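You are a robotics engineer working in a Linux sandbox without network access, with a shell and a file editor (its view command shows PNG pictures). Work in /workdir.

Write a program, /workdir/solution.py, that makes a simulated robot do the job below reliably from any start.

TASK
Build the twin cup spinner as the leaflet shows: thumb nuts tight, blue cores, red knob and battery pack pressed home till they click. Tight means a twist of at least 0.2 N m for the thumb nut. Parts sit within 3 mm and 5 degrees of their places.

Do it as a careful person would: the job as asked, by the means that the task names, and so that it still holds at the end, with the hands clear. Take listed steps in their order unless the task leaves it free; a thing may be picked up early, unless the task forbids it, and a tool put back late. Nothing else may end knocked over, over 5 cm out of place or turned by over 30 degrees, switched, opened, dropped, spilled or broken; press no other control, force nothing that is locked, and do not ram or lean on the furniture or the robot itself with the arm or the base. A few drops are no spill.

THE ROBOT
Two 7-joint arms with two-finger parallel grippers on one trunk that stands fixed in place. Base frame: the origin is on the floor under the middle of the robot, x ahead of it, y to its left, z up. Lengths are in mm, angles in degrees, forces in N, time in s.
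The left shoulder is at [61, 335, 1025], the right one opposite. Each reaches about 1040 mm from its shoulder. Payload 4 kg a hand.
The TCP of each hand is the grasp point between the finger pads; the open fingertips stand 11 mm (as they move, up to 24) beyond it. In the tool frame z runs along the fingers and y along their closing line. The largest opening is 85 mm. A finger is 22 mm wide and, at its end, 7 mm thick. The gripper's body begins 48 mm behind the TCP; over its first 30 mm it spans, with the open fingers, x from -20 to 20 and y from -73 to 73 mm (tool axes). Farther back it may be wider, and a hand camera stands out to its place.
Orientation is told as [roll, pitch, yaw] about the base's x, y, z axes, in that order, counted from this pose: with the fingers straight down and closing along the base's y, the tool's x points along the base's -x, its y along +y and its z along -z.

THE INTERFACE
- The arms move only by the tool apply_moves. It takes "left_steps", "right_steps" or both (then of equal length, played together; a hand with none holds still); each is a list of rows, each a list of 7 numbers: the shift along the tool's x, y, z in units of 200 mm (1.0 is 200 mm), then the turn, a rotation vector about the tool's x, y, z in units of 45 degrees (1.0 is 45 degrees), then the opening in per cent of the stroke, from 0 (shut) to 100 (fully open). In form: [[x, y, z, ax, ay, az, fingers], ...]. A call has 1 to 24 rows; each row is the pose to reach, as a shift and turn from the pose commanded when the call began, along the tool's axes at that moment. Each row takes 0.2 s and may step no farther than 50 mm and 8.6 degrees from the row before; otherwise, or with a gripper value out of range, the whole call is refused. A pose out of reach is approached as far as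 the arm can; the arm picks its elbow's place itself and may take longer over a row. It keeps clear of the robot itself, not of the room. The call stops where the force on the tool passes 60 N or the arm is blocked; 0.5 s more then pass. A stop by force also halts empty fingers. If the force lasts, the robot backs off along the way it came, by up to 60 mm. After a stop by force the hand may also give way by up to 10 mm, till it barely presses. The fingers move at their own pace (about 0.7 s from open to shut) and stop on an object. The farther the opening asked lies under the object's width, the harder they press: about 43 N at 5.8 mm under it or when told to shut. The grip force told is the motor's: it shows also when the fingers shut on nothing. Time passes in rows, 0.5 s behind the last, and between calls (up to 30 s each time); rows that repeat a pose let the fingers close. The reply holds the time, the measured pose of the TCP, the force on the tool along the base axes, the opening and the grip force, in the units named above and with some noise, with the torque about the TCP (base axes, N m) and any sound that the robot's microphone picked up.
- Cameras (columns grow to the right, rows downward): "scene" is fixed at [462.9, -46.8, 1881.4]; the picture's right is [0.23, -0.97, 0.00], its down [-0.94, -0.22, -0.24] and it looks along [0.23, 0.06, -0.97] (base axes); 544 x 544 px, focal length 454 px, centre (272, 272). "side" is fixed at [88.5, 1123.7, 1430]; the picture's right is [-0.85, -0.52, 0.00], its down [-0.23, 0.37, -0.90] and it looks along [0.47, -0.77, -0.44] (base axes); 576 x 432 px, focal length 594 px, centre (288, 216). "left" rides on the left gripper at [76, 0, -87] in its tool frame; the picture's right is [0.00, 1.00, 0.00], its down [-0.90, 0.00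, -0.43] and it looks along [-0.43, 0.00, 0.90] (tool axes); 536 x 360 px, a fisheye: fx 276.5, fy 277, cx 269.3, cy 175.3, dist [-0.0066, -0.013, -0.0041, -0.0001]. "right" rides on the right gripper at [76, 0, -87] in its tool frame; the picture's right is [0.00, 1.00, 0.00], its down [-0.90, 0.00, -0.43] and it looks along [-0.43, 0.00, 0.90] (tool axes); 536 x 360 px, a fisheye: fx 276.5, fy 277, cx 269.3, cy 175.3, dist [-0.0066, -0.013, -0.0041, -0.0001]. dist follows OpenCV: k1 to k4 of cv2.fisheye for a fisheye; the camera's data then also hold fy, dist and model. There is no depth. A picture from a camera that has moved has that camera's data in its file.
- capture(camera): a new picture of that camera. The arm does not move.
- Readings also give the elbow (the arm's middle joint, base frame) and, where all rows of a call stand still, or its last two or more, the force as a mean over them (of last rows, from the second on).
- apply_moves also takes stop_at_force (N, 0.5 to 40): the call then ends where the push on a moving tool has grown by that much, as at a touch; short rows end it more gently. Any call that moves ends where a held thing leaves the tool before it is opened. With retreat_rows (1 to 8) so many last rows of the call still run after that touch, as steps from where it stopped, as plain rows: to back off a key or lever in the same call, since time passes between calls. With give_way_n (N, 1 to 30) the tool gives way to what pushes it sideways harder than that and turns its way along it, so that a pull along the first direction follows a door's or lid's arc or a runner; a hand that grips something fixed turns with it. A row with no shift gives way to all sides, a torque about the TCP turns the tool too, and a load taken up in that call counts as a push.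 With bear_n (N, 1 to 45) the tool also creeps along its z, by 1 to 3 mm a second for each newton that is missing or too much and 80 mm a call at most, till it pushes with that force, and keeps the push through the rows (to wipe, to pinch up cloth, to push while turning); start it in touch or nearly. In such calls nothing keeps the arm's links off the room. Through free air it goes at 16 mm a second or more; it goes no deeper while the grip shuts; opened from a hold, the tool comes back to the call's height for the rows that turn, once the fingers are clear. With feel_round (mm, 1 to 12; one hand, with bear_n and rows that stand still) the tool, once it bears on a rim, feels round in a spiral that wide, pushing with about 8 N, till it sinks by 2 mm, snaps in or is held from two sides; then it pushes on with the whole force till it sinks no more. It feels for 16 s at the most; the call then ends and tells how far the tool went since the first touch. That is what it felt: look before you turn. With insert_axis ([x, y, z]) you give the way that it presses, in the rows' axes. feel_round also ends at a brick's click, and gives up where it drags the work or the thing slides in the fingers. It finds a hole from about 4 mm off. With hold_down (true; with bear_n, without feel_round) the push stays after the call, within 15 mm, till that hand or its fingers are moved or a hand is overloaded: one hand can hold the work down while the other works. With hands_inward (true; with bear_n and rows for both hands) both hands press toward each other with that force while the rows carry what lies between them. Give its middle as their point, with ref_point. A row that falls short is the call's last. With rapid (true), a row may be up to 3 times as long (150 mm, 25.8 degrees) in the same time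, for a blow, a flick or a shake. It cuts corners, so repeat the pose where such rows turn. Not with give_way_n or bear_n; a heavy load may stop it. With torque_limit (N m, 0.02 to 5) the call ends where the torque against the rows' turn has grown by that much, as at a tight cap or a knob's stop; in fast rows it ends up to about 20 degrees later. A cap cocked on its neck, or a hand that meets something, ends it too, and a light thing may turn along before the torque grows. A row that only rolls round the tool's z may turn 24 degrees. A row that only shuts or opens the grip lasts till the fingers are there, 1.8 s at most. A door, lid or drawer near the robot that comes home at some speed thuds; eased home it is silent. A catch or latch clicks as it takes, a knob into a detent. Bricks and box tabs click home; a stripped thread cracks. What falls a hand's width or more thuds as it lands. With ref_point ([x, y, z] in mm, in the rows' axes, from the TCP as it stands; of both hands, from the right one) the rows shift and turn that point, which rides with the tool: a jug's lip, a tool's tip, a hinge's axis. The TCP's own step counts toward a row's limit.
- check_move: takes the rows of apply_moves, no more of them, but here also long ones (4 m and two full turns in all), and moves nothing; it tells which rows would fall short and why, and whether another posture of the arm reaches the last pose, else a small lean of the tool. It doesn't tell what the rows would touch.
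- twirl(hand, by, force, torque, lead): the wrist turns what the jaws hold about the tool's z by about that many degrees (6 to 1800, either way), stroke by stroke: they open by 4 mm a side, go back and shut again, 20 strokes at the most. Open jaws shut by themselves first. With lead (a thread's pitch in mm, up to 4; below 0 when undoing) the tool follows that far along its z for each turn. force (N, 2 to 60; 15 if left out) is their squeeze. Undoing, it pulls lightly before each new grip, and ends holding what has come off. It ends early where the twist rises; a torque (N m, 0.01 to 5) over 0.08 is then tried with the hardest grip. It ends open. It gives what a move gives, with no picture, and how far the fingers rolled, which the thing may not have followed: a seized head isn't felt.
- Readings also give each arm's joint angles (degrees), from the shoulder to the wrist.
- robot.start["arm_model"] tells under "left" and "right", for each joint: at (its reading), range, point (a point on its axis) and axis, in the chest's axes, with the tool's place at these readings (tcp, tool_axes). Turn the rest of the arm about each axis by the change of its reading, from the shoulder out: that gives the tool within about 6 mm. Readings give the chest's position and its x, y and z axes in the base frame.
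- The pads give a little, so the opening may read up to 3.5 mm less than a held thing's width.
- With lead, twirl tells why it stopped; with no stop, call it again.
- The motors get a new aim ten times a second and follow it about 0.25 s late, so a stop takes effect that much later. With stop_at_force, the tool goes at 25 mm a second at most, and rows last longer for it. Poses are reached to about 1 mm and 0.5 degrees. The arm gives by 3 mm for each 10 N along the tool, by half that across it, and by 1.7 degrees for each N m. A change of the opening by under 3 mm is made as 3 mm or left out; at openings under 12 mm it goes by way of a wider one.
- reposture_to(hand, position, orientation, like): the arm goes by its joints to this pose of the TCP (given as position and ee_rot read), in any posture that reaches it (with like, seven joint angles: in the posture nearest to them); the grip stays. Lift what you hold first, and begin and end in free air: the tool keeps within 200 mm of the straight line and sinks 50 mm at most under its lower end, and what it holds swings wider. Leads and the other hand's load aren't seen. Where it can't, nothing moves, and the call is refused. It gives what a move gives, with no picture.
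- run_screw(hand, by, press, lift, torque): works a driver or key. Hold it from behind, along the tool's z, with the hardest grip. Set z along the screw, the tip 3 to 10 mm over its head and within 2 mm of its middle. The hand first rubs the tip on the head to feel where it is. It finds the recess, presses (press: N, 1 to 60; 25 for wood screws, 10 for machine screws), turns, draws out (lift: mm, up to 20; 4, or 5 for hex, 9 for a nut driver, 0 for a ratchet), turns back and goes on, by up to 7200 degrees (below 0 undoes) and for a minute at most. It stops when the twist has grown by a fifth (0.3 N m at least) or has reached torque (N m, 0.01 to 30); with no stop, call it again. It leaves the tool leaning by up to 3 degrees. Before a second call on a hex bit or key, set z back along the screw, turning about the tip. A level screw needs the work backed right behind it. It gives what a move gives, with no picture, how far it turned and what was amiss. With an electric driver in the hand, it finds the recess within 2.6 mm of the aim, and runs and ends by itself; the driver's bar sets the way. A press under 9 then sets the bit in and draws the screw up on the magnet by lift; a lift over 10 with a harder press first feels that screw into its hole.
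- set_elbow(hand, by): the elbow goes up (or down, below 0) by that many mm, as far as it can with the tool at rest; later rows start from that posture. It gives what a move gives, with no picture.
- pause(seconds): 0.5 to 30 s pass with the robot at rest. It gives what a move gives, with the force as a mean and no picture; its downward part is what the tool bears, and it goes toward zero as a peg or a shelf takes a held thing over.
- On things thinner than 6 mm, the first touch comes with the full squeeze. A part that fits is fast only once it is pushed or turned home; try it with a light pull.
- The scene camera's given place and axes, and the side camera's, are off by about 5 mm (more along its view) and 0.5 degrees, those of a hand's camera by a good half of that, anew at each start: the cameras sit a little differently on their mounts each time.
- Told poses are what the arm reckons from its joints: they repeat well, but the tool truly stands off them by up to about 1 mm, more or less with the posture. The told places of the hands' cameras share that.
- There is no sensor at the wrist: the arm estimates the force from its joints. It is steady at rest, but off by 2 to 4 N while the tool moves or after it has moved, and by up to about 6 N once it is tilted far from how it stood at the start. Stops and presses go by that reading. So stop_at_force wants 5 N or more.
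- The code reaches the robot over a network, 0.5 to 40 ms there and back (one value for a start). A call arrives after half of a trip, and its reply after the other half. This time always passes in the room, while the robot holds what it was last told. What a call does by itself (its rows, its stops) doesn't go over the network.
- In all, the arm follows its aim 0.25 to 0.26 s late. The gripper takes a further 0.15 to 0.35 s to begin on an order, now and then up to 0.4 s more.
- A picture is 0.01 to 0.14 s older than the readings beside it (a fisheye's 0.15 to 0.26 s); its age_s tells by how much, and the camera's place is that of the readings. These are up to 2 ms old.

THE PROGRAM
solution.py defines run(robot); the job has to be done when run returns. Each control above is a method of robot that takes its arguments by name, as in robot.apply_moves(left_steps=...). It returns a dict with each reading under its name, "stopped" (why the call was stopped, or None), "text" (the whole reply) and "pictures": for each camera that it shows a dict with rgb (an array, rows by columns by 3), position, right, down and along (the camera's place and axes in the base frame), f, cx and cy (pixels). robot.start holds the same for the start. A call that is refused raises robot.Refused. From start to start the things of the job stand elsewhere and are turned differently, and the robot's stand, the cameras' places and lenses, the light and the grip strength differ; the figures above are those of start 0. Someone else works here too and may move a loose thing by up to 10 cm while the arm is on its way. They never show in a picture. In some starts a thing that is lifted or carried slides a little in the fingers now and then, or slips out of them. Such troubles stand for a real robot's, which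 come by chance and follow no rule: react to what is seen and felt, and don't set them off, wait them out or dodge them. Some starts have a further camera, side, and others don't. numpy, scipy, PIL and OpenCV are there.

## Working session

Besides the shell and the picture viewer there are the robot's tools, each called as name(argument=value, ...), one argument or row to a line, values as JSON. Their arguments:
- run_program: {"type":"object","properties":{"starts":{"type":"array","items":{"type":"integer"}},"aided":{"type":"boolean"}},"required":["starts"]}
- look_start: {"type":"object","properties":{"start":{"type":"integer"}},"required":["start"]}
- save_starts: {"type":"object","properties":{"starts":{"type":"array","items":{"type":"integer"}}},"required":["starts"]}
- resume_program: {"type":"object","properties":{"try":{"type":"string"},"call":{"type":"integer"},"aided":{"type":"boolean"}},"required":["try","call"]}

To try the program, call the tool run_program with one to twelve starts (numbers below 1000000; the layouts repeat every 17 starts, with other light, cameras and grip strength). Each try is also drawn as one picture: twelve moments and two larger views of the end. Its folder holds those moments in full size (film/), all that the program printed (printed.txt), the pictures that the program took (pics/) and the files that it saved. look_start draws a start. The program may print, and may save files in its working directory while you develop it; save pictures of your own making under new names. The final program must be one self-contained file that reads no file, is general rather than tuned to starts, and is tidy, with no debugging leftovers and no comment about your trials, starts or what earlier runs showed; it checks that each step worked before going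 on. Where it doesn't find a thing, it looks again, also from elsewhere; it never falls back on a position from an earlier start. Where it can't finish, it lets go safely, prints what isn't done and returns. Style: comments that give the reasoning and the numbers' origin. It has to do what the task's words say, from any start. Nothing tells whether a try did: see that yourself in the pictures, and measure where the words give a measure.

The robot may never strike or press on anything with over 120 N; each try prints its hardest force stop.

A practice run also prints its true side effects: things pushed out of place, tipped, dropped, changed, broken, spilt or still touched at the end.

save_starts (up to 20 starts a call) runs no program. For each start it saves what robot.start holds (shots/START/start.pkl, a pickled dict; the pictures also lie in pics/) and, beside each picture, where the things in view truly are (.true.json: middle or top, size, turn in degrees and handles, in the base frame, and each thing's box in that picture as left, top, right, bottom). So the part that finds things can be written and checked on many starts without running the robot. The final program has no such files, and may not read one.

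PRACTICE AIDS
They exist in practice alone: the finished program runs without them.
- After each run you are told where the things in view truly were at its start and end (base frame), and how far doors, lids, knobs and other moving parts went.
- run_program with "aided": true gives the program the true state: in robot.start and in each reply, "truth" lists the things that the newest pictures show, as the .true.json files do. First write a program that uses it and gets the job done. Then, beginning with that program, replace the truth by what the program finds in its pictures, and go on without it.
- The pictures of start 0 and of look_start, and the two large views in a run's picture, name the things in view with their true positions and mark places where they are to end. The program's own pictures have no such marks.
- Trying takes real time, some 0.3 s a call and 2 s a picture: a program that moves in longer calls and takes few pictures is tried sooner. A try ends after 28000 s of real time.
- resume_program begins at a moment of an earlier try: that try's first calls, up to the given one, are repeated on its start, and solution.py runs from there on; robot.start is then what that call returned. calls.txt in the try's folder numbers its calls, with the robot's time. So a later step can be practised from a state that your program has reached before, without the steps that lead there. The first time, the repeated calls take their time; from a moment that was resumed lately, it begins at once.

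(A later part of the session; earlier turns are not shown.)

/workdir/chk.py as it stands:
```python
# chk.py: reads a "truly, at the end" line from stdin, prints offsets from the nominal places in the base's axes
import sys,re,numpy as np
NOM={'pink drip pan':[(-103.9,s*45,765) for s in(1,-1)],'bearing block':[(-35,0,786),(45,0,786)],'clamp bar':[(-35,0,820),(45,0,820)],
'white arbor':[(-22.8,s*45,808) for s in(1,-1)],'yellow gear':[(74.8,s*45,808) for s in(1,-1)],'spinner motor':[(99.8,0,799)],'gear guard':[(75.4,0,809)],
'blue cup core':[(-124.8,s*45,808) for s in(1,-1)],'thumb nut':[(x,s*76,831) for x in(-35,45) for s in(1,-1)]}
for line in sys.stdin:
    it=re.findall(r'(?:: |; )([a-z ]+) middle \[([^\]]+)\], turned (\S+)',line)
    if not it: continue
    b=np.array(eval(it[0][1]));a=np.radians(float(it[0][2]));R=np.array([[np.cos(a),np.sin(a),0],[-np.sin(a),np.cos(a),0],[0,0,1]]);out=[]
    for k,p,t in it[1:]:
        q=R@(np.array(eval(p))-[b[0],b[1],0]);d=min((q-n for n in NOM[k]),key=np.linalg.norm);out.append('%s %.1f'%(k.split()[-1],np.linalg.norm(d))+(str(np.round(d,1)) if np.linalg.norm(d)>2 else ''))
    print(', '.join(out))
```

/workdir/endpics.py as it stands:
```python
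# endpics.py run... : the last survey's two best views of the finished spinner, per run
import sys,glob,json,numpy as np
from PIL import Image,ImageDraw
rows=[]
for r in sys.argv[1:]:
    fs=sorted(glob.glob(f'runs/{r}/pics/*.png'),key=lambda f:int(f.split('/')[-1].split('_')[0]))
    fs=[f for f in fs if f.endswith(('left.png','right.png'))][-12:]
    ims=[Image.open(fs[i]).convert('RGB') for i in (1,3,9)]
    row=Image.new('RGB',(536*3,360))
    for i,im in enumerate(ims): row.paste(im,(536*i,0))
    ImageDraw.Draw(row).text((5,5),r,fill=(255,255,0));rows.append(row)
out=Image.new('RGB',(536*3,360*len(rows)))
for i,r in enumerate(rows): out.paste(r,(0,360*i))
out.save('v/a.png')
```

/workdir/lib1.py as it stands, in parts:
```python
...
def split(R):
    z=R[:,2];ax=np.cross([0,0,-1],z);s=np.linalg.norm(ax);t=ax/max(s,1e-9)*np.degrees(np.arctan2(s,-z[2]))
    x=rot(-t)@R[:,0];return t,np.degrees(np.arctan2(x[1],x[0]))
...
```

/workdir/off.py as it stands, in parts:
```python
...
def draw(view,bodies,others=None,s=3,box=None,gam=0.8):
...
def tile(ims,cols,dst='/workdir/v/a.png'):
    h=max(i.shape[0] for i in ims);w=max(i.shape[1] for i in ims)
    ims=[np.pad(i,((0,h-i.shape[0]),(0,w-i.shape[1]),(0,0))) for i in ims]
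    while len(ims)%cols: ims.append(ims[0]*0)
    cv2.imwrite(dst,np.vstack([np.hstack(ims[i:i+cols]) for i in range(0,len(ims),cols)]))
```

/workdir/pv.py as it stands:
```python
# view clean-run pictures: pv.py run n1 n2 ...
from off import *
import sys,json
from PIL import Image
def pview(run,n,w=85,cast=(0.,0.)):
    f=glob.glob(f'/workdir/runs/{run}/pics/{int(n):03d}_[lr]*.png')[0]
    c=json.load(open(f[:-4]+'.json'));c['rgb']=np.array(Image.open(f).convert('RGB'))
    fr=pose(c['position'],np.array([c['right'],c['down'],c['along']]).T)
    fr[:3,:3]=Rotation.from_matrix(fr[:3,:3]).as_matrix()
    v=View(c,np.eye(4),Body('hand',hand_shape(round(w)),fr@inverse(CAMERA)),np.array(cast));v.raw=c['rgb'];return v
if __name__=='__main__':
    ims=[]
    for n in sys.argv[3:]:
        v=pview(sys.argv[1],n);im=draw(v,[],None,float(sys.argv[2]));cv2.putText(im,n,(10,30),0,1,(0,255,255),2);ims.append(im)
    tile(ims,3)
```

View /workdir/v/a.png

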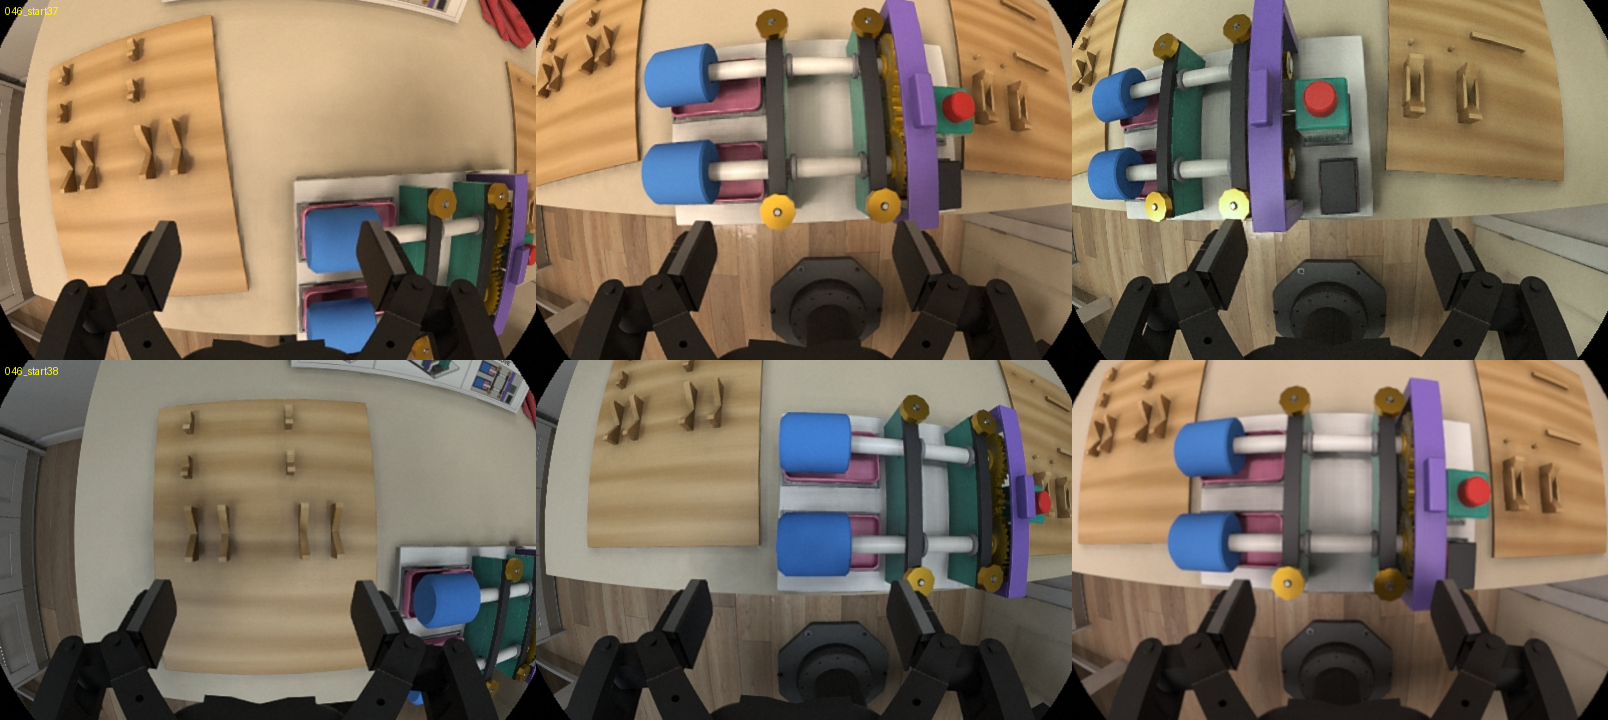

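run_program(
  starts=[53,39,40],
)

```text
start 53: the program ran to its end; ended at 1582 s after 830 calls; force stops 0; side effects: none; picture: runs/049_start53/film.png
truly, at the start (base frame, mm): spinner base middle [702.0, -13.0, 790.0], turned -89.0 degrees; pink drip pan middle [628.0, 370.0, 757.0], turned -90.0 degrees; bearing block middle [752.0, -237.0, 778.0], turned -87.0 degrees; clamp bar middle [758.0, -337.0, 762.0], turned -87.0 degrees; white arbor middle [783.0, 305.0, 771.0], turned -114.0 degrees; yellow gear middle [618.0, -251.0, 796.0], turned 96.0 degrees; pink drip pan middle [628.0, 240.0, 757.0], turned -90.0 degrees; bearing block middle [755.0, -287.0, 778.0], turned -87.0 degrees; clamp bar middle [760.0, -383.0, 762.0], turned -87.0 degrees; white arbor middle [838.0, 305.0, 771.0], turned -111.0 degrees; yellow gear middle [621.0, -316.0, 796.0], turned 96.0 degrees; spinner motor middle [575.0, -471.0, 791.0], turned 90.0 degrees; gear guard middle [765.0, -441.0, 801.0], turned -87.0 degrees; blue cup core middle [708.0, 365.0, 792.0], turned 144.0 degrees; blue cup core middle [708.0, 245.0, 792.0], turned 137.0 degrees; thumb nut middle [530.0, 425.0, 751.0], turned -131.0 degrees
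truly, at the end (base frame, mm): spinner base middle [599.0, -5.0, 790.0], turned -90.0 degrees; pink drip pan middle [554.0, 99.0, 765.0], turned -90.0 degrees; bearing block middle [599.0, 29.0, 786.0], turned -90.0 degrees; clamp bar middle [600.0, 29.0, 820.0], turned -90.0 degrees; white arbor middle [554.0, 17.0, 808.0], turned 0.0 degrees; yellow gear middle [644.0, -81.0, 807.0], turned -3.0 degrees; pink drip pan middle [645.0, 98.0, 765.0], turned -90.0 degrees; bearing block middle [599.0, -51.0, 786.0], turned -90.0 degrees; clamp bar middle [600.0, -50.0, 820.0], turned -90.0 degrees; white arbor middle [644.0, 17.0, 808.0], turned 0.0 degrees; yellow gear middle [553.0, -81.0, 807.0], turned 0.0 degrees; spinner motor middle [600.0, -105.0, 799.0], turned -90.0 degrees; gear guard middle [600.0, -80.0, 809.0], turned -90.0 degrees; blue cup core middle [554.0, 119.0, 808.0], turned 123.0 degrees; blue cup core middle [644.0, 119.0, 808.0], turned 146.0 degrees; thumb nut middle [524.0, -50.0, 831.0], turned 57.0 degrees
Setback: the fingers closed on 0 mm, which is not the nut
The spinner is built.

start 39: the program ran to its end; ended at 1480 s after 833 calls; force stops 0; side effects: none; picture: runs/049_start39/film.png
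truly, at the start (base frame, mm): spinner base middle [693.0, 102.0, 790.0], turned -165.0 degrees; pink drip pan middle [633.0, 525.0, 757.0], turned -88.0 degrees; bearing block middle [763.0, -80.0, 778.0], turned -90.0 degrees; clamp bar middle [763.0, -180.0, 762.0], turned -90.0 degrees; white arbor middle [790.0, 465.0, 771.0], turned -113.0 degrees; yellow gear middle [628.0, -87.0, 796.0], turned 95.0 degrees; pink drip pan middle [637.0, 395.0, 757.0], turned -88.0 degrees; bearing block middle [763.0, -130.0, 778.0], turned -90.0 degrees; clamp bar middle [763.0, -227.0, 762.0], turned -90.0 degrees; white arbor middle [845.0, 466.0, 771.0], turned -111.0 degrees; yellow gear middle [628.0, -152.0, 796.0], turned 95.0 degrees; spinner motor middle [628.0, -264.0, 791.0], turned -90.0 degrees; gear guard middle [765.0, -285.0, 801.0], turned -90.0 degrees; blue cup core middle [713.0, 522.0, 792.0], turned 0.0 degrees; blue cup core middle [717.0, 402.0, 792.0], turned 115.0 degrees; thumb nut middle [721.0, 477.0, 755.0], turned -148.0 degrees
truly, at the end (base frame, mm): spinner base middle [600.0, 125.0, 790.0], turned -90.0 degrees; pink drip pan middle [555.0, 229.0, 765.0], turned -90.0 degrees; bearing block middle [600.0, 80.0, 786.0], turned -90.0 degrees; clamp bar middle [600.0, 159.0, 820.0], turned -90.0 degrees; white arbor middle [554.0, 147.0, 808.0], turned 0.0 degrees; yellow gear middle [644.0, 50.0, 807.0], turned -3.0 degrees; pink drip pan middle [644.0, 229.0, 765.0], turned -90.0 degrees; bearing block middle [599.0, 160.0, 786.0], turned -90.0 degrees; clamp bar middle [600.0, 80.0, 820.0], turned -90.0 degrees; white arbor middle [644.0, 147.0, 808.0], turned 0.0 degrees; yellow gear middle [554.0, 49.0, 807.0], turned 179.0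 degrees; spinner motor middle [601.0, 24.0, 799.0], turned -90.0 degrees; gear guard middle [599.0, 49.0, 809.0], turned -90.0 degrees; blue cup core middle [555.0, 249.0, 808.0], turned 2.0 degrees; blue cup core middle [643.0, 249.0, 808.0], turned 180.0 degrees; thumb nut middle [524.0, 79.0, 831.0], turned 106.0 degrees
Setback: the bar is not where it was seen
The spinner is built.

start 40: the program ran to its end; ended at 1533 s after 810 calls; force stops 0; side effects: none; picture: runs/049_start40/film.png
truly, at the start (base frame, mm): spinner base middle [740.0, -9.0, 790.0], turned -94.0 degrees; pink drip pan middle [616.0, 384.0, 757.0], turned -90.0 degrees; bearing block middle [771.0, -235.0, 778.0], turned -92.0 degrees; clamp bar middle [767.0, -335.0, 762.0], turned -92.0 degrees; white arbor middle [770.0, 319.0, 771.0], turned -120.0 degrees; yellow gear middle [636.0, -237.0, 796.0], turned 92.0 degrees; pink drip pan middle [615.0, 254.0, 757.0], turned -90.0 degrees; bearing block middle [769.0, -285.0, 778.0], turned -92.0 degrees; clamp bar middle [766.0, -382.0, 762.0], turned -92.0 degrees; white arbor middle [825.0, 319.0, 771.0], turned -117.0 degrees; yellow gear middle [633.0, -302.0, 796.0], turned 92.0 degrees; spinner motor middle [630.0, -414.0, 791.0], turned -92.0 degrees; gear guard middle [766.0, -440.0, 801.0], turned -92.0 degrees; blue cup core middle [696.0, 379.0, 792.0], turned 179.0 degrees; blue cup core middle [695.0, 259.0, 792.0], turned 177.0 degrees; thumb nut middle [733.0, 426.0, 755.0], turned -177.0 degrees
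truly, at the end (base frame, mm): spinner base middle [604.0, -12.0, 790.0], turned -91.0 degrees; pink drip pan middle [560.0, 91.0, 765.0], turned -90.0 degrees; bearing block middle [605.0, 22.0, 786.0], turned -91.0 degrees; clamp bar middle [605.0, 23.0, 820.0], turned -90.0 degrees; white arbor middle [559.0, 10.0, 808.0], turned -1.0 degrees; yellow gear middle [648.0, -89.0, 807.0], turned -3.0 degrees; pink drip pan middle [651.0, 90.0, 765.0], turned -91.0 degrees; bearing block middle [603.0, -58.0, 786.0], turned -91.0 degrees; clamp bar middle [604.0, -58.0, 820.0], turned -90.0 degrees; white arbor middle [649.0, 9.0, 808.0], turned -1.0 degrees; yellow gear middle [558.0, -88.0, 807.0], turned 179.0 degrees; spinner motor middle [603.0, -112.0, 799.0], turned -90.0 degrees; gear guard middle [603.0, -88.0, 809.0], turned -90.0 degrees; blue cup core middle [560.0, 112.0, 808.0], turned 1.0 degrees; blue cup core middle [651.0, 111.0, 808.0], turned 176.0 degrees; thumb nut middle [680.0, -58.0, 831.0], turned -163.0 degrees
Setback: a move was stopped: stopped in row 1 (left hand): the held thing left the tool; the commanded pose is now the measured one
The spinner is built.
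```

```bash
cd /workdir; python3 chk.py <<'E'
truly, at the end (base frame, mm): spinner base middle [599.0, -5.0, 790.0], turned -90.0 degrees; pink drip pan middle [554.0, 99.0, 765.0], turned -90.0 degrees; bearing block middle [599.0, 29.0, 786.0], turned -90.0 degrees; clamp bar middle [600.0, 29.0, 820.0], turned -90.0 degrees; white arbor middle [554.0, 17.0, 808.0], turned 0.0 degrees; yellow gear middle [644.0, -81.0, 807.0], turned -3.0 degrees; pink drip pan middle [645.0, 98.0, 765.0], turned -90.0 degrees; bearing block middle [599.0, -51.0, 786.0], turned -90.0 degrees; clamp bar middle [600.0, -50.0, 820.0], turned -90.0 degrees; white arbor middle [644.0, 17.0, 808.0], turned 0.0 degrees; yellow gear middle [553.0, -81.0, 807.0], turned 0.0 degrees; spinner motor middle [600.0, -105.0, 799.0], turned -90.0 degrees; gear guard middle [600.0, -80.0, 809.0], turned -90.0 degrees; blue cup core middle [554.0, 119.0, 808.0], turned 123.0 degrees; blue cup core middle [644.0, 119.0, 808.0], turned 146.0 degrees; thumb nut middle [524.0, -50.0, 831.0], turned 57.0 degrees
truly, at the end (base frame, mm): spinner base middle [600.0, 125.0, 790.0], turned -90.0 degrees; pink drip pan middle [555.0, 229.0, 765.0], turned -90.0 degrees; bearing block middle [600.0, 80.0, 786.0], turned -90.0 degrees; clamp bar middle [600.0, 159.0, 820.0], turned -90.0 degrees; white arbor middle [554.0, 147.0, 808.0], turned 0.0 degrees; yellow gear middle [644.0, 50.0, 807.0], turned -3.0 degrees; pink drip pan middle [644.0, 229.0, 765.0], turned -90.0 degrees; bearing block middle [599.0, 160.0, 786.0], turned -90.0 degrees; clamp bar middle [600.0, 80.0, 820.0], turned -90.0 degrees; white arbor middle [644.0, 147.0, 808.0], turned 0.0 degrees; yellow gear middle [554.0, 49.0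, 807.0], turned 179.0 degrees; spinner motor middle [601.0, 24.0, 799.0], turned -90.0 degrees; gear guard middle [599.0, 49.0, 809.0], turned -90.0 degrees; blue cup core middle [555.0, 249.0, 808.0], turned 2.0 degrees; blue cup core middle [643.0, 249.0, 808.0], turned 180.0 degrees; thumb nut middle [524.0, 79.0, 831.0], turned 106.0 degrees
truly, at the end (base frame, mm): spinner base middle [604.0, -12.0, 790.0], turned -91.0 degrees; pink drip pan middle [560.0, 91.0, 765.0], turned -90.0 degrees; bearing block middle [605.0, 22.0, 786.0], turned -91.0 degrees; clamp bar middle [605.0, 23.0, 820.0], turned -90.0 degrees; white arbor middle [559.0, 10.0, 808.0], turned -1.0 degrees; yellow gear middle [648.0, -89.0, 807.0], turned -3.0 degrees; pink drip pan middle [651.0, 90.0, 765.0], turned -91.0 degrees; bearing block middle [603.0, -58.0, 786.0], turned -91.0 degrees; clamp bar middle [604.0, -58.0, 820.0], turned -90.0 degrees; white arbor middle [649.0, 9.0, 808.0], turned -1.0 degrees; yellow gear middle [558.0, -88.0, 807.0], turned 179.0 degrees; spinner motor middle [603.0, -112.0, 799.0], turned -90.0 degrees; gear guard middle [603.0, -88.0, 809.0], turned -90.0 degrees; blue cup core middle [560.0, 112.0, 808.0], turned 1.0 degrees; blue cup core middle [651.0, 111.0, 808.0], turned 176.0 degrees; thumb nut middle [680.0, -58.0, 831.0], turned -163.0 degrees
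E
python3 endpics.py 049_start53 049_start39 049_start40; ls runs/049_start53/pics | grep png | sed 's/.png//' | awk -F_ '$1>270 && $1<640' | tr '\n' ' '
```

```text
pan 0.1, block 1.0, bar 1.4, arbor 0.8, gear 1.6, pan 1.3, block 1.0, bar 1.0, arbor 0.8, gear 1.9, motor 1.0, guard 1.1, core 0.8, core 0.8, nut 1.0
pan 0.1, block 0.0, bar 1.0, arbor 1.3, gear 1.4, pan 1.0, block 1.0, bar 0.0, arbor 1.3, gear 1.9, motor 1.6, guard 1.2, core 0.8, core 2.2[ 0.8 -2.   0. ], nut 1.0
pan 1.9, block 1.1, bar 0.4, arbor 1.6, gear 1.8, pan 1.1, block 1.0, bar 1.3, arbor 1.1, gear 2.3[ 2.   0.3 -1. ], motor 0.8, guard 0.7, core 2.0, core 1.0, nut 0.9
272_right 274_right 279_right 284_right 288_left 290_left 301_left 303_left 305_left 308_left 310_left 312_left 315_right 317_right 319_right 321_right 323_right 325_right 329_left 331_left 338_left 340_left 343_left 349_left 352_left 392_left 394_left 396_left 403_left 405_left 409_left 415_left 420_right 463_right 467_left 469_left 476_left 478_left 483_left 488_left 494_right 532_right 537_left 539_left 547_left 549_left 553_left 558_left 562_left 600_left 605_right 607_right 614_right 616_right 620_right 625_right 627_right 629_right 636_right 638_right 
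```

View /workdir/v/a.png

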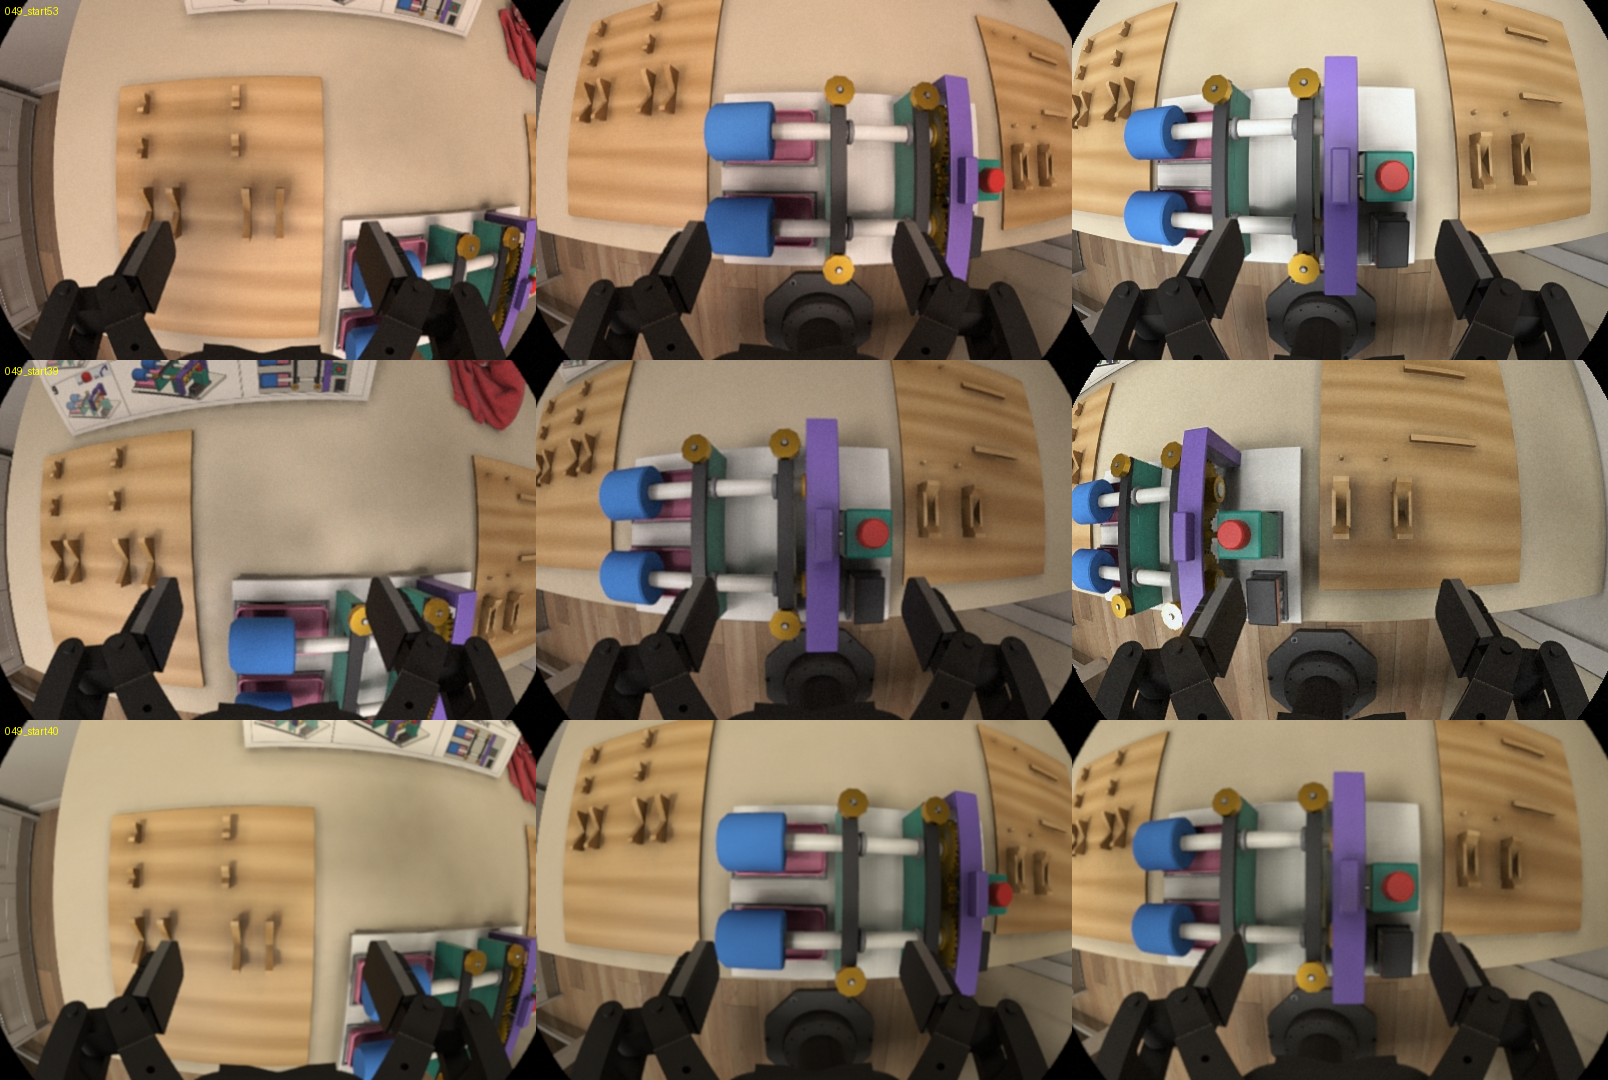

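```bash
cd /workdir; export OMP_NUM_THREADS=1; ls runs/049_start40/pics | grep png | sed 's/.png//' | tr '\n' ' '; python3 pv.py 049_start53 1.2 288 290 301 329 331 338 537 539 547
```

```text
000_left 000_right 000_scene 000_side 007_left 010_left 012_left 014_left 016_left 019_left 025_right 027_right 029_right 032_right 034_right 036_right 043_left 048_right 061_left 064_left 066_left 074_left 077_left 081_left 087_left 090_left 092_left 100_left 103_left 107_left 113_left 116_right 119_right 127_right 129_right 133_right 136_right 141_right 143_right 145_right 153_right 155_right 160_right 165_right 170_left 172_left 187_left 190_left 192_left 194_left 196_left 198_left 201_right 203_right 206_right 208_right 210_right 212_right 217_left 219_left 227_left 229_left 233_left 238_left 241_left 243_left 250_left 252_left 257_left 262_left 265_right 267_right 275_right 277_right 281_right 287_right 289_right 291_right 298_right 306_right 308_right 316_right 318_right 322_right 327_right 331_left 333_left 340_left 342_left 346_left 352_left 355_left 395_left 397_left 399_left 406_left 409_left 413_left 418_left 423_right 467_right 471_left 473_left 481_left 483_left 487_left 493_left 499_right 537_right 539_right 541_right 549_right 551_right 555_right 560_right 565_left 603_left 607_right 609_right 616_right 618_right 623_right 628_right 630_right 632_right 639_right 641_right 645_right 650_right 653_left 655_left 662_left 664_left 669_left 673_right 680_left 686_left 689_left 691_left 698_left 700_left 704_left 708_right 716_left 722_left 725_right 728_right 736_right 745_right 747_right 754_right 756_right 761_right 768_right 771_right 773_right 780_right 782_right 786_right 791_right 795_left 797_left 804_left 806_left 811_left 818_left 821_right 823_right 830_right 832_right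 836_right 841_right 844_left 846_left 848_left 850_left 852_left 854_left 857_right 859_right 861_right 863_right 865_right 867_right 
```

View /workdir/v/a.png

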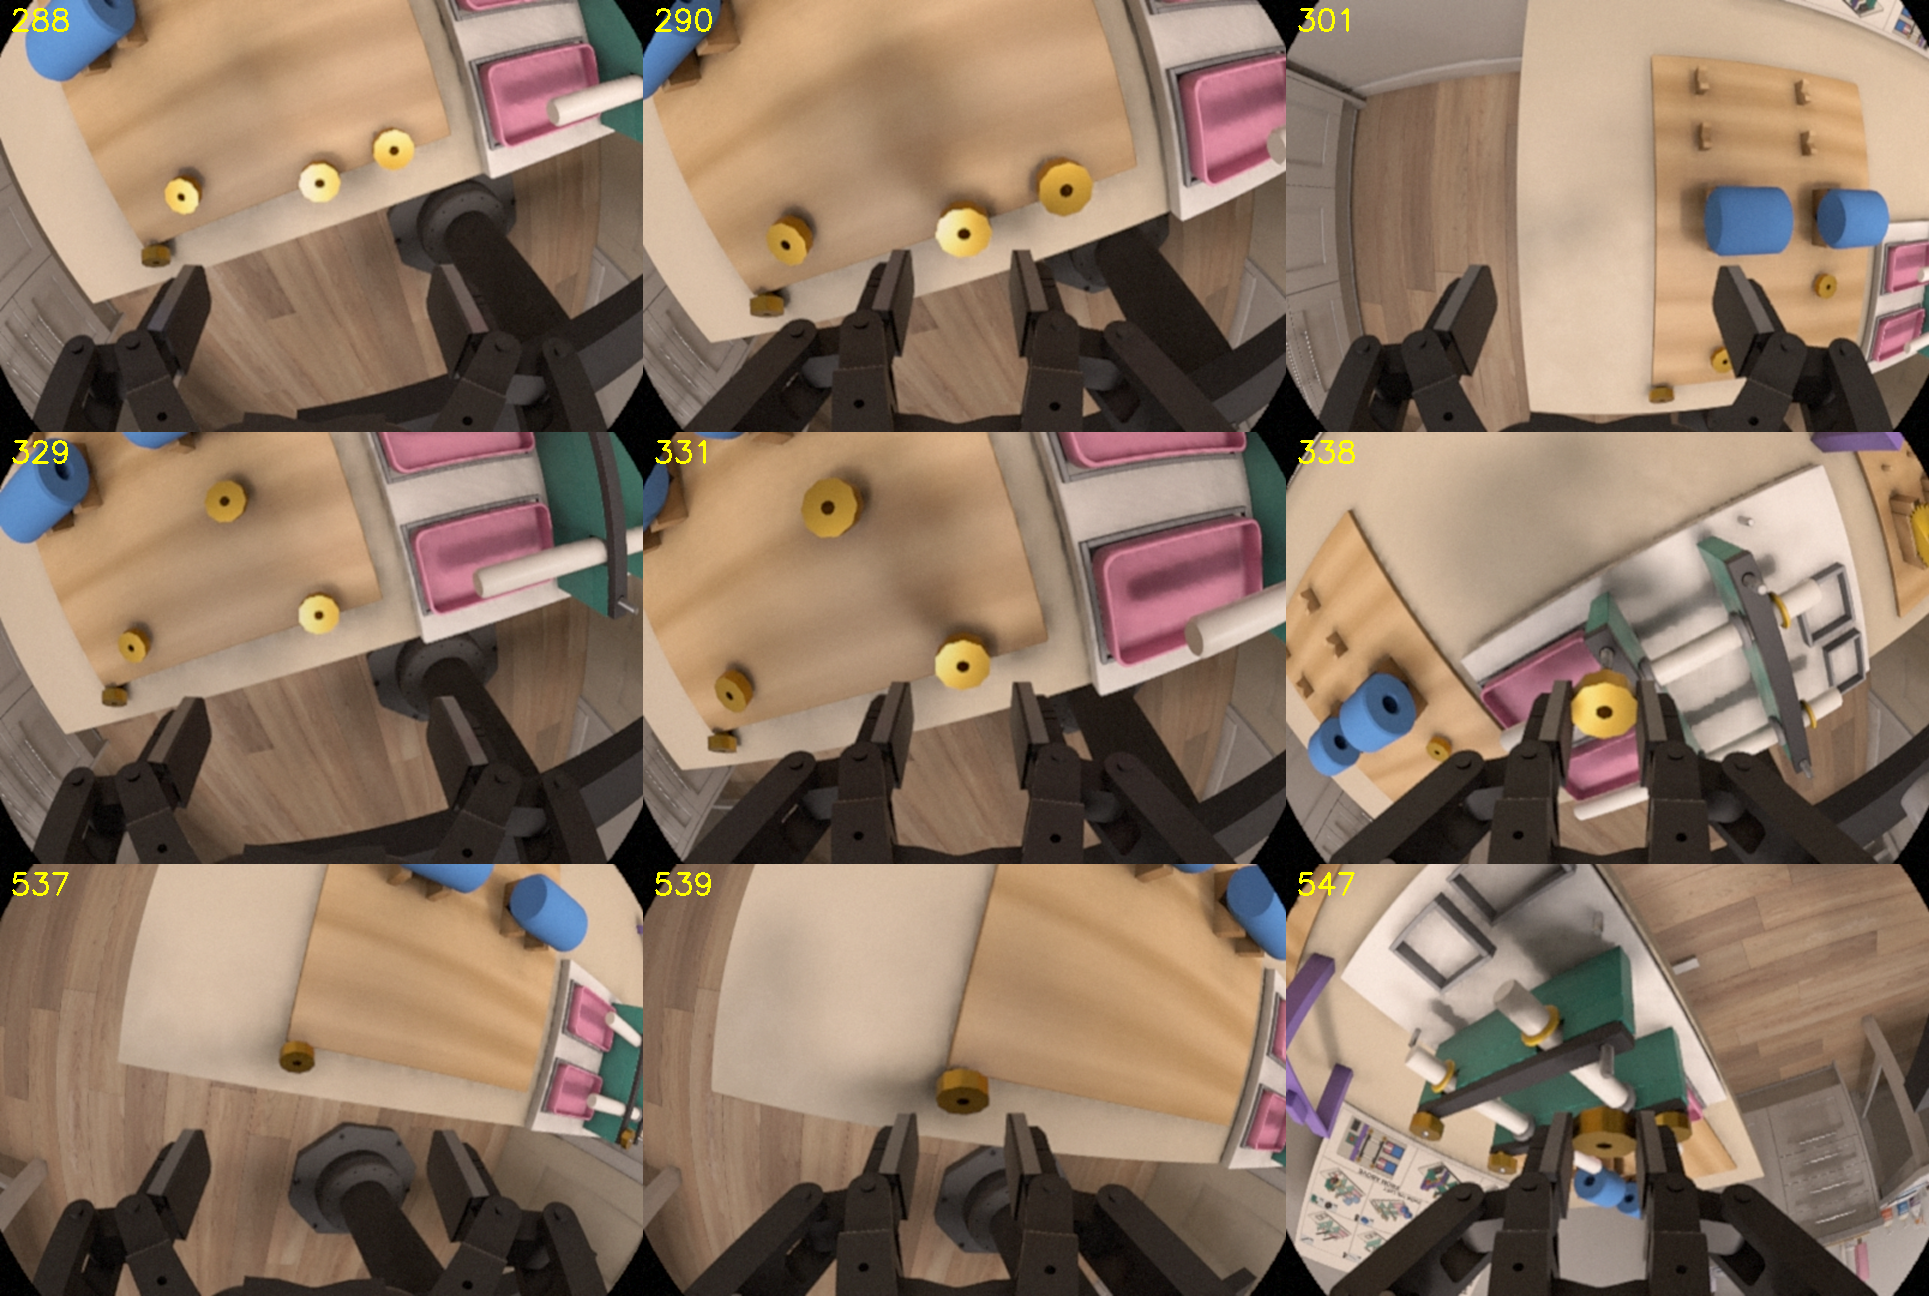

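run_program(
  starts=[41,42,43,44],
)

```text
start 41: the program ran to its end; ended at 1309 s after 678 calls; force stops 0; side effects: none; picture: runs/050_start41/film.png
truly, at the start (base frame, mm): spinner base middle [706.0, 86.0, 790.0], turned -154.0 degrees; pink drip pan middle [640.0, 467.0, 757.0], turned -83.0 degrees; bearing block middle [763.0, -130.0, 778.0], turned -90.0 degrees; clamp bar middle [763.0, -230.0, 762.0], turned -90.0 degrees; white arbor middle [801.0, 421.0, 771.0], turned -106.0 degrees; yellow gear middle [628.0, -137.0, 796.0], turned 93.0 degrees; pink drip pan middle [655.0, 338.0, 757.0], turned -83.0 degrees; bearing block middle [763.0, -180.0, 778.0], turned -90.0 degrees; clamp bar middle [763.0, -277.0, 762.0], turned -90.0 degrees; white arbor middle [856.0, 427.0, 771.0], turned -106.0 degrees; yellow gear middle [628.0, -202.0, 796.0], turned 93.0 degrees; spinner motor middle [604.0, -369.0, 791.0], turned 124.0 degrees; gear guard middle [765.0, -335.0, 801.0], turned -90.0 degrees; blue cup core middle [720.0, 472.0, 792.0], turned 118.0 degrees; blue cup core middle [734.0, 353.0, 792.0], turned 117.0 degrees; thumb nut middle [572.0, 485.0, 755.0], turned -83.0 degrees
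truly, at the end (base frame, mm): spinner base middle [599.0, 77.0, 790.0], turned -90.0 degrees; pink drip pan middle [553.0, 180.0, 765.0], turned -90.0 degrees; bearing block middle [599.0, 31.0, 786.0], turned -90.0 degrees; clamp bar middle [598.0, 111.0, 820.0], turned -90.0 degrees; white arbor middle [555.0, 99.0, 808.0], turned 0.0 degrees; yellow gear middle [628.0, -137.0, 796.0], turned 99.0 degrees; pink drip pan middle [644.0, 180.0, 765.0], turned -90.0 degrees; bearing block middle [599.0, 112.0, 786.0], turned -90.0 degrees; clamp bar middle [599.0, 32.0, 820.0], turned -90.0 degrees; white arbor middle [644.0, 99.0, 808.0], turned 0.0 degrees; yellow gear middle [628.0, -202.0, 796.0], turned 99.0 degrees; spinner motor middle [604.0, -369.0, 791.0], turned 124.0 degrees; gear guard middle [829.0, -420.0, 793.0], turned -90.0 degrees; blue cup core middle [720.0, 472.0, 792.0], turned -173.0 degrees; blue cup core middle [734.0, 353.0, 792.0], turned -173.0 degrees; thumb nut middle [675.0, 32.0, 831.0], turned -148.0 degrees
Setback: the nut is not where it was seen
Setback: a move was stopped: stopped in row 5 (left hand): the held thing left the tool; the commanded pose is now the measured one
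Setback: no grip on the nut serves
Setback: no grip on the nut serves
Setback: no grip on the nut serves
Setback: no grip on the nut serves
Setback: no grip on the nut serves
Setback: no grip on the nut serves
Not done: nut, gear, gear, core, core, battery, motor, knob, guard

start 42: the program ran to its end; ended at 1515 s after 782 calls; force stops 0; side effects: none; picture: runs/050_start42/film.png
truly, at the start (base frame, mm): spinner base middle [711.0, 35.0, 790.0], turned -94.0 degrees; pink drip pan middle [583.0, 456.0, 757.0], turned 93.0 degrees; bearing block middle [764.0, -175.0, 778.0], turned -90.0 degrees; clamp bar middle [764.0, -275.0, 762.0], turned -90.0 degrees; white arbor middle [783.0, 355.0, 771.0], turned -120.0 degrees; yellow gear middle [629.0, -182.0, 796.0], turned 93.0 degrees; pink drip pan middle [628.0, 290.0, 757.0], turned -90.0 degrees; bearing block middle [764.0, -225.0, 778.0], turned -90.0 degrees; clamp bar middle [764.0, -322.0, 762.0], turned -90.0 degrees; white arbor middle [838.0, 355.0, 771.0], turned -117.0 degrees; yellow gear middle [629.0, -247.0, 796.0], turned 92.0 degrees; spinner motor middle [607.0, -399.0, 791.0], turned 89.0 degrees; gear guard middle [766.0, -380.0, 801.0], turned -90.0 degrees; blue cup core middle [708.0, 415.0, 792.0], turned 155.0 degrees; blue cup core middle [708.0, 295.0, 792.0], turned 136.0 degrees; thumb nut middle [560.0, 216.0, 749.0], turned -145.0 degrees
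truly, at the end (base frame, mm): spinner base middle [601.0, 27.0, 790.0], turned -91.0 degrees; pink drip pan middle [648.0, 131.0, 765.0], turned 89.0 degrees; bearing block middle [600.0, -18.0, 786.0], turned -91.0 degrees; clamp bar middle [602.0, 62.0, 820.0], turned -90.0 degrees; white arbor middle [557.0, 51.0, 808.0], turned -1.0 degrees; yellow gear middle [645.0, -48.0, 807.0], turned -179.0 degrees; pink drip pan middle [558.0, 131.0, 765.0], turned -91.0 degrees; bearing block middle [602.0, 63.0, 786.0], turned -91.0 degrees; clamp bar middle [600.0, -17.0, 820.0], turned -91.0 degrees; white arbor middle [646.0, 49.0, 808.0], turned -1.0 degrees; yellow gear middle [555.0, -47.0, 807.0], turned -1.0 degrees; spinner motor middle [600.0, -72.0, 799.0], turned -91.0 degrees; gear guard middle [600.0, -48.0, 809.0], turned -91.0 degrees; blue cup core middle [558.0, 152.0, 808.0], turned 0.0 degrees; blue cup core middle [648.0, 151.0, 808.0], turned 178.0 degrees; thumb nut middle [524.0, -17.0, 831.0], turned -174.0 degrees
The spinner is built.

start 43: the program ran to its end; ended at 2813 s after 1469 calls; force stops 0; side effects: none; picture: runs/050_start43/film.png
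truly, at the start (base frame, mm): spinner base middle [724.0, 125.0, 790.0], turned -91.0 degrees; pink drip pan middle [634.0, 528.0, 757.0], turned -85.0 degrees; bearing block middle [763.0, -80.0, 778.0], turned -90.0 degrees; clamp bar middle [763.0, -180.0, 762.0], turned -90.0 degrees; white arbor middle [794.0, 476.0, 771.0], turned -112.0 degrees; yellow gear middle [628.0, -87.0, 796.0], turned 94.0 degrees; pink drip pan middle [645.0, 398.0, 757.0], turned -85.0 degrees; bearing block middle [763.0, -130.0, 778.0], turned -90.0 degrees; clamp bar middle [763.0, -227.0, 762.0], turned -90.0 degrees; white arbor middle [849.0, 481.0, 771.0], turned -109.0 degrees; yellow gear middle [628.0, -152.0, 796.0], turned 94.0 degrees; spinner motor middle [548.0, -310.0, 791.0], turned 120.0 degrees; gear guard middle [765.0, -285.0, 801.0], turned -90.0 degrees; blue cup core middle [715.0, 530.0, 792.0], turned -175.0 degrees; blue cup core middle [725.0, 410.0, 792.0], turned -174.0 degrees; thumb nut middle [561.0, 594.0, 751.0], turned 96.0 degrees
truly, at the end (base frame, mm): spinner base middle [600.0, 130.0, 790.0], turned -90.0 degrees; pink drip pan middle [554.0, 235.0, 765.0], turned -90.0 degrees; bearing block middle [600.0, 85.0, 786.0], turned -90.0 degrees; clamp bar middle [599.0, 165.0, 820.0], turned -90.0 degrees; white arbor middle [554.0, 152.0, 808.0], turned 0.0 degrees; yellow gear middle [645.0, 55.0, 807.0], turned 0.0 degrees; pink drip pan middle [644.0, 235.0, 765.0], turned -90.0 degrees; bearing block middle [599.0, 166.0, 786.0], turned -90.0 degrees; clamp bar middle [600.0, 85.0, 820.0], turned -90.0 degrees; white arbor middle [645.0, 153.0, 808.0], turned 0.0 degrees; yellow gear middle [554.0, 55.0, 807.0], turned -180.0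 degrees; spinner motor middle [600.0, 30.0, 799.0], turned -90.0 degrees; gear guard middle [785.0, -446.0, 753.0], turned -85.0 degrees; blue cup core middle [553.0, 254.0, 808.0], turned 1.0 degrees; blue cup core middle [645.0, 254.0, 808.0], turned 180.0 degrees; thumb nut middle [676.0, 86.0, 831.0], turned -21.0 degrees
Setback: a move was stopped: stopped in row 4 (right hand): the held thing left the tool; the commanded pose is now the measured one
Setback: an arm fell short of a pose
Setback: no guard is to be seen
Setback: no guard is to be seen
Setback: no guard is to be seen
Setback: no guard is to be seen
Setback: no guard is to be seen
Setback: no guard is to be seen
Setback: no guard is to be seen
Not done: guard

start 44: the program ran to its end; ended at 1523 s after 833 calls; force stops 0; side effects: none; picture: runs/050_start44/film.png
truly, at the start (base frame, mm): spinner base middle [725.0, 134.0, 790.0], turned -84.0 degrees; pink drip pan middle [649.0, 525.0, 757.0], turned -86.0 degrees; bearing block middle [763.0, -80.0, 778.0], turned -90.0 degrees; clamp bar middle [763.0, -180.0, 762.0], turned -90.0 degrees; white arbor middle [808.0, 470.0, 771.0], turned -115.0 degrees; yellow gear middle [628.0, -87.0, 796.0], turned 93.0 degrees; pink drip pan middle [658.0, 395.0, 757.0], turned -86.0 degrees; bearing block middle [763.0, -130.0, 778.0], turned -90.0 degrees; clamp bar middle [763.0, -227.0, 762.0], turned -90.0 degrees; white arbor middle [863.0, 474.0, 771.0], turned -113.0 degrees; yellow gear middle [628.0, -152.0, 796.0], turned 93.0 degrees; spinner motor middle [585.0, -283.0, 791.0], turned 57.0 degrees; gear guard middle [765.0, -285.0, 801.0], turned -90.0 degrees; blue cup core middle [729.0, 525.0, 792.0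], turned 178.0 degrees; blue cup core middle [737.0, 405.0, 792.0], turned 176.0 degrees; thumb nut middle [544.0, 594.0, 747.0], turned -41.0 degrees
truly, at the end (base frame, mm): spinner base middle [600.0, 124.0, 790.0], turned -89.0 degrees; pink drip pan middle [553.0, 227.0, 765.0], turned -90.0 degrees; bearing block middle [601.0, 79.0, 786.0], turned -90.0 degrees; clamp bar middle [600.0, 159.0, 820.0], turned -89.0 degrees; white arbor middle [555.0, 146.0, 808.0], turned 1.0 degrees; yellow gear middle [645.0, 49.0, 807.0], turned 0.0 degrees; pink drip pan middle [644.0, 229.0, 765.0], turned -89.0 degrees; bearing block middle [600.0, 159.0, 786.0], turned -90.0 degrees; clamp bar middle [600.0, 79.0, 820.0], turned -89.0 degrees; white arbor middle [645.0, 147.0, 808.0], turned 0.0 degrees; yellow gear middle [556.0, 48.0, 807.0], turned -180.0 degrees; spinner motor middle [601.0, 24.0, 799.0], turned -89.0 degrees; gear guard middle [600.0, 49.0, 809.0], turned -89.0 degrees; blue cup core middle [554.0, 247.0, 808.0], turned 177.0 degrees; blue cup core middle [645.0, 248.0, 808.0], turned 179.0 degrees; thumb nut middle [523.0, 158.0, 831.0], turned -138.0 degrees
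Setback: the pan is not where it was seen
Setback: the bar is not where it was seen
The spinner is built.
```

```bash
cd /workdir; export OMP_NUM_THREADS=1; for r in 41 43; do ls runs/050_start$r/pics | grep png | sed 's/.png//' | sort -n | tail -$((r==41?100:12)) | tr '\n' ' '; echo; done; python3 - <<'E'
from pv import *
ims=[]
for r,idx in (('050_start41',(1,2,3,4,8,9)),('050_start43',(6,7,10))):
    fs=sorted(int(f.split('/')[-1].split('_')[0]) for f in glob.glob(f'runs/{r}/pics/*_[lr]*.png'))[-12:]
    for i in idx:
        im=draw(pview(r,fs[i]),[],None,1.2);cv2.putText(im,'%s %d'%(r[-2:],fs[i]),(10,30),0,1,(0,255,255),2);ims.append(im)
tile(ims,3)
E
```

```text
385_left 387_left 389_left 391_left 394_right 396_right 398_right 400_right 402_right 404_right 408_left 410_left 417_left 419_left 423_left 428_left 435_right 473_right 478_left 480_left 487_left 489_left 493_left 498_left 501_left 540_left 542_left 544_left 554_left 556_left 558_left 560_left 562_left 564_left 568_right 570_right 572_right 574_right 576_right 578_right 584_left 586_left 588_left 590_left 592_left 594_left 598_right 600_right 602_right 604_right 606_right 608_right 615_left 617_left 619_left 621_left 623_left 625_left 628_right 630_right 632_right 635_right 637_right 639_right 646_left 648_left 650_left 652_left 654_left 656_left 659_right 661_right 663_right 665_right 667_right 669_right 676_left 678_left 680_left 682_left 684_left 686_left 689_right 691_right 693_right 695_right 697_right 699_right 705_left 707_left 709_left 711_left 713_left 715_left 719_right 721_right 723_right 725_right 727_right 729_right 
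1509_left 1511_left 1513_left 1515_left 1517_left 1519_left 1523_right 1525_right 1527_right 1529_right 1531_right 1533_right 
```

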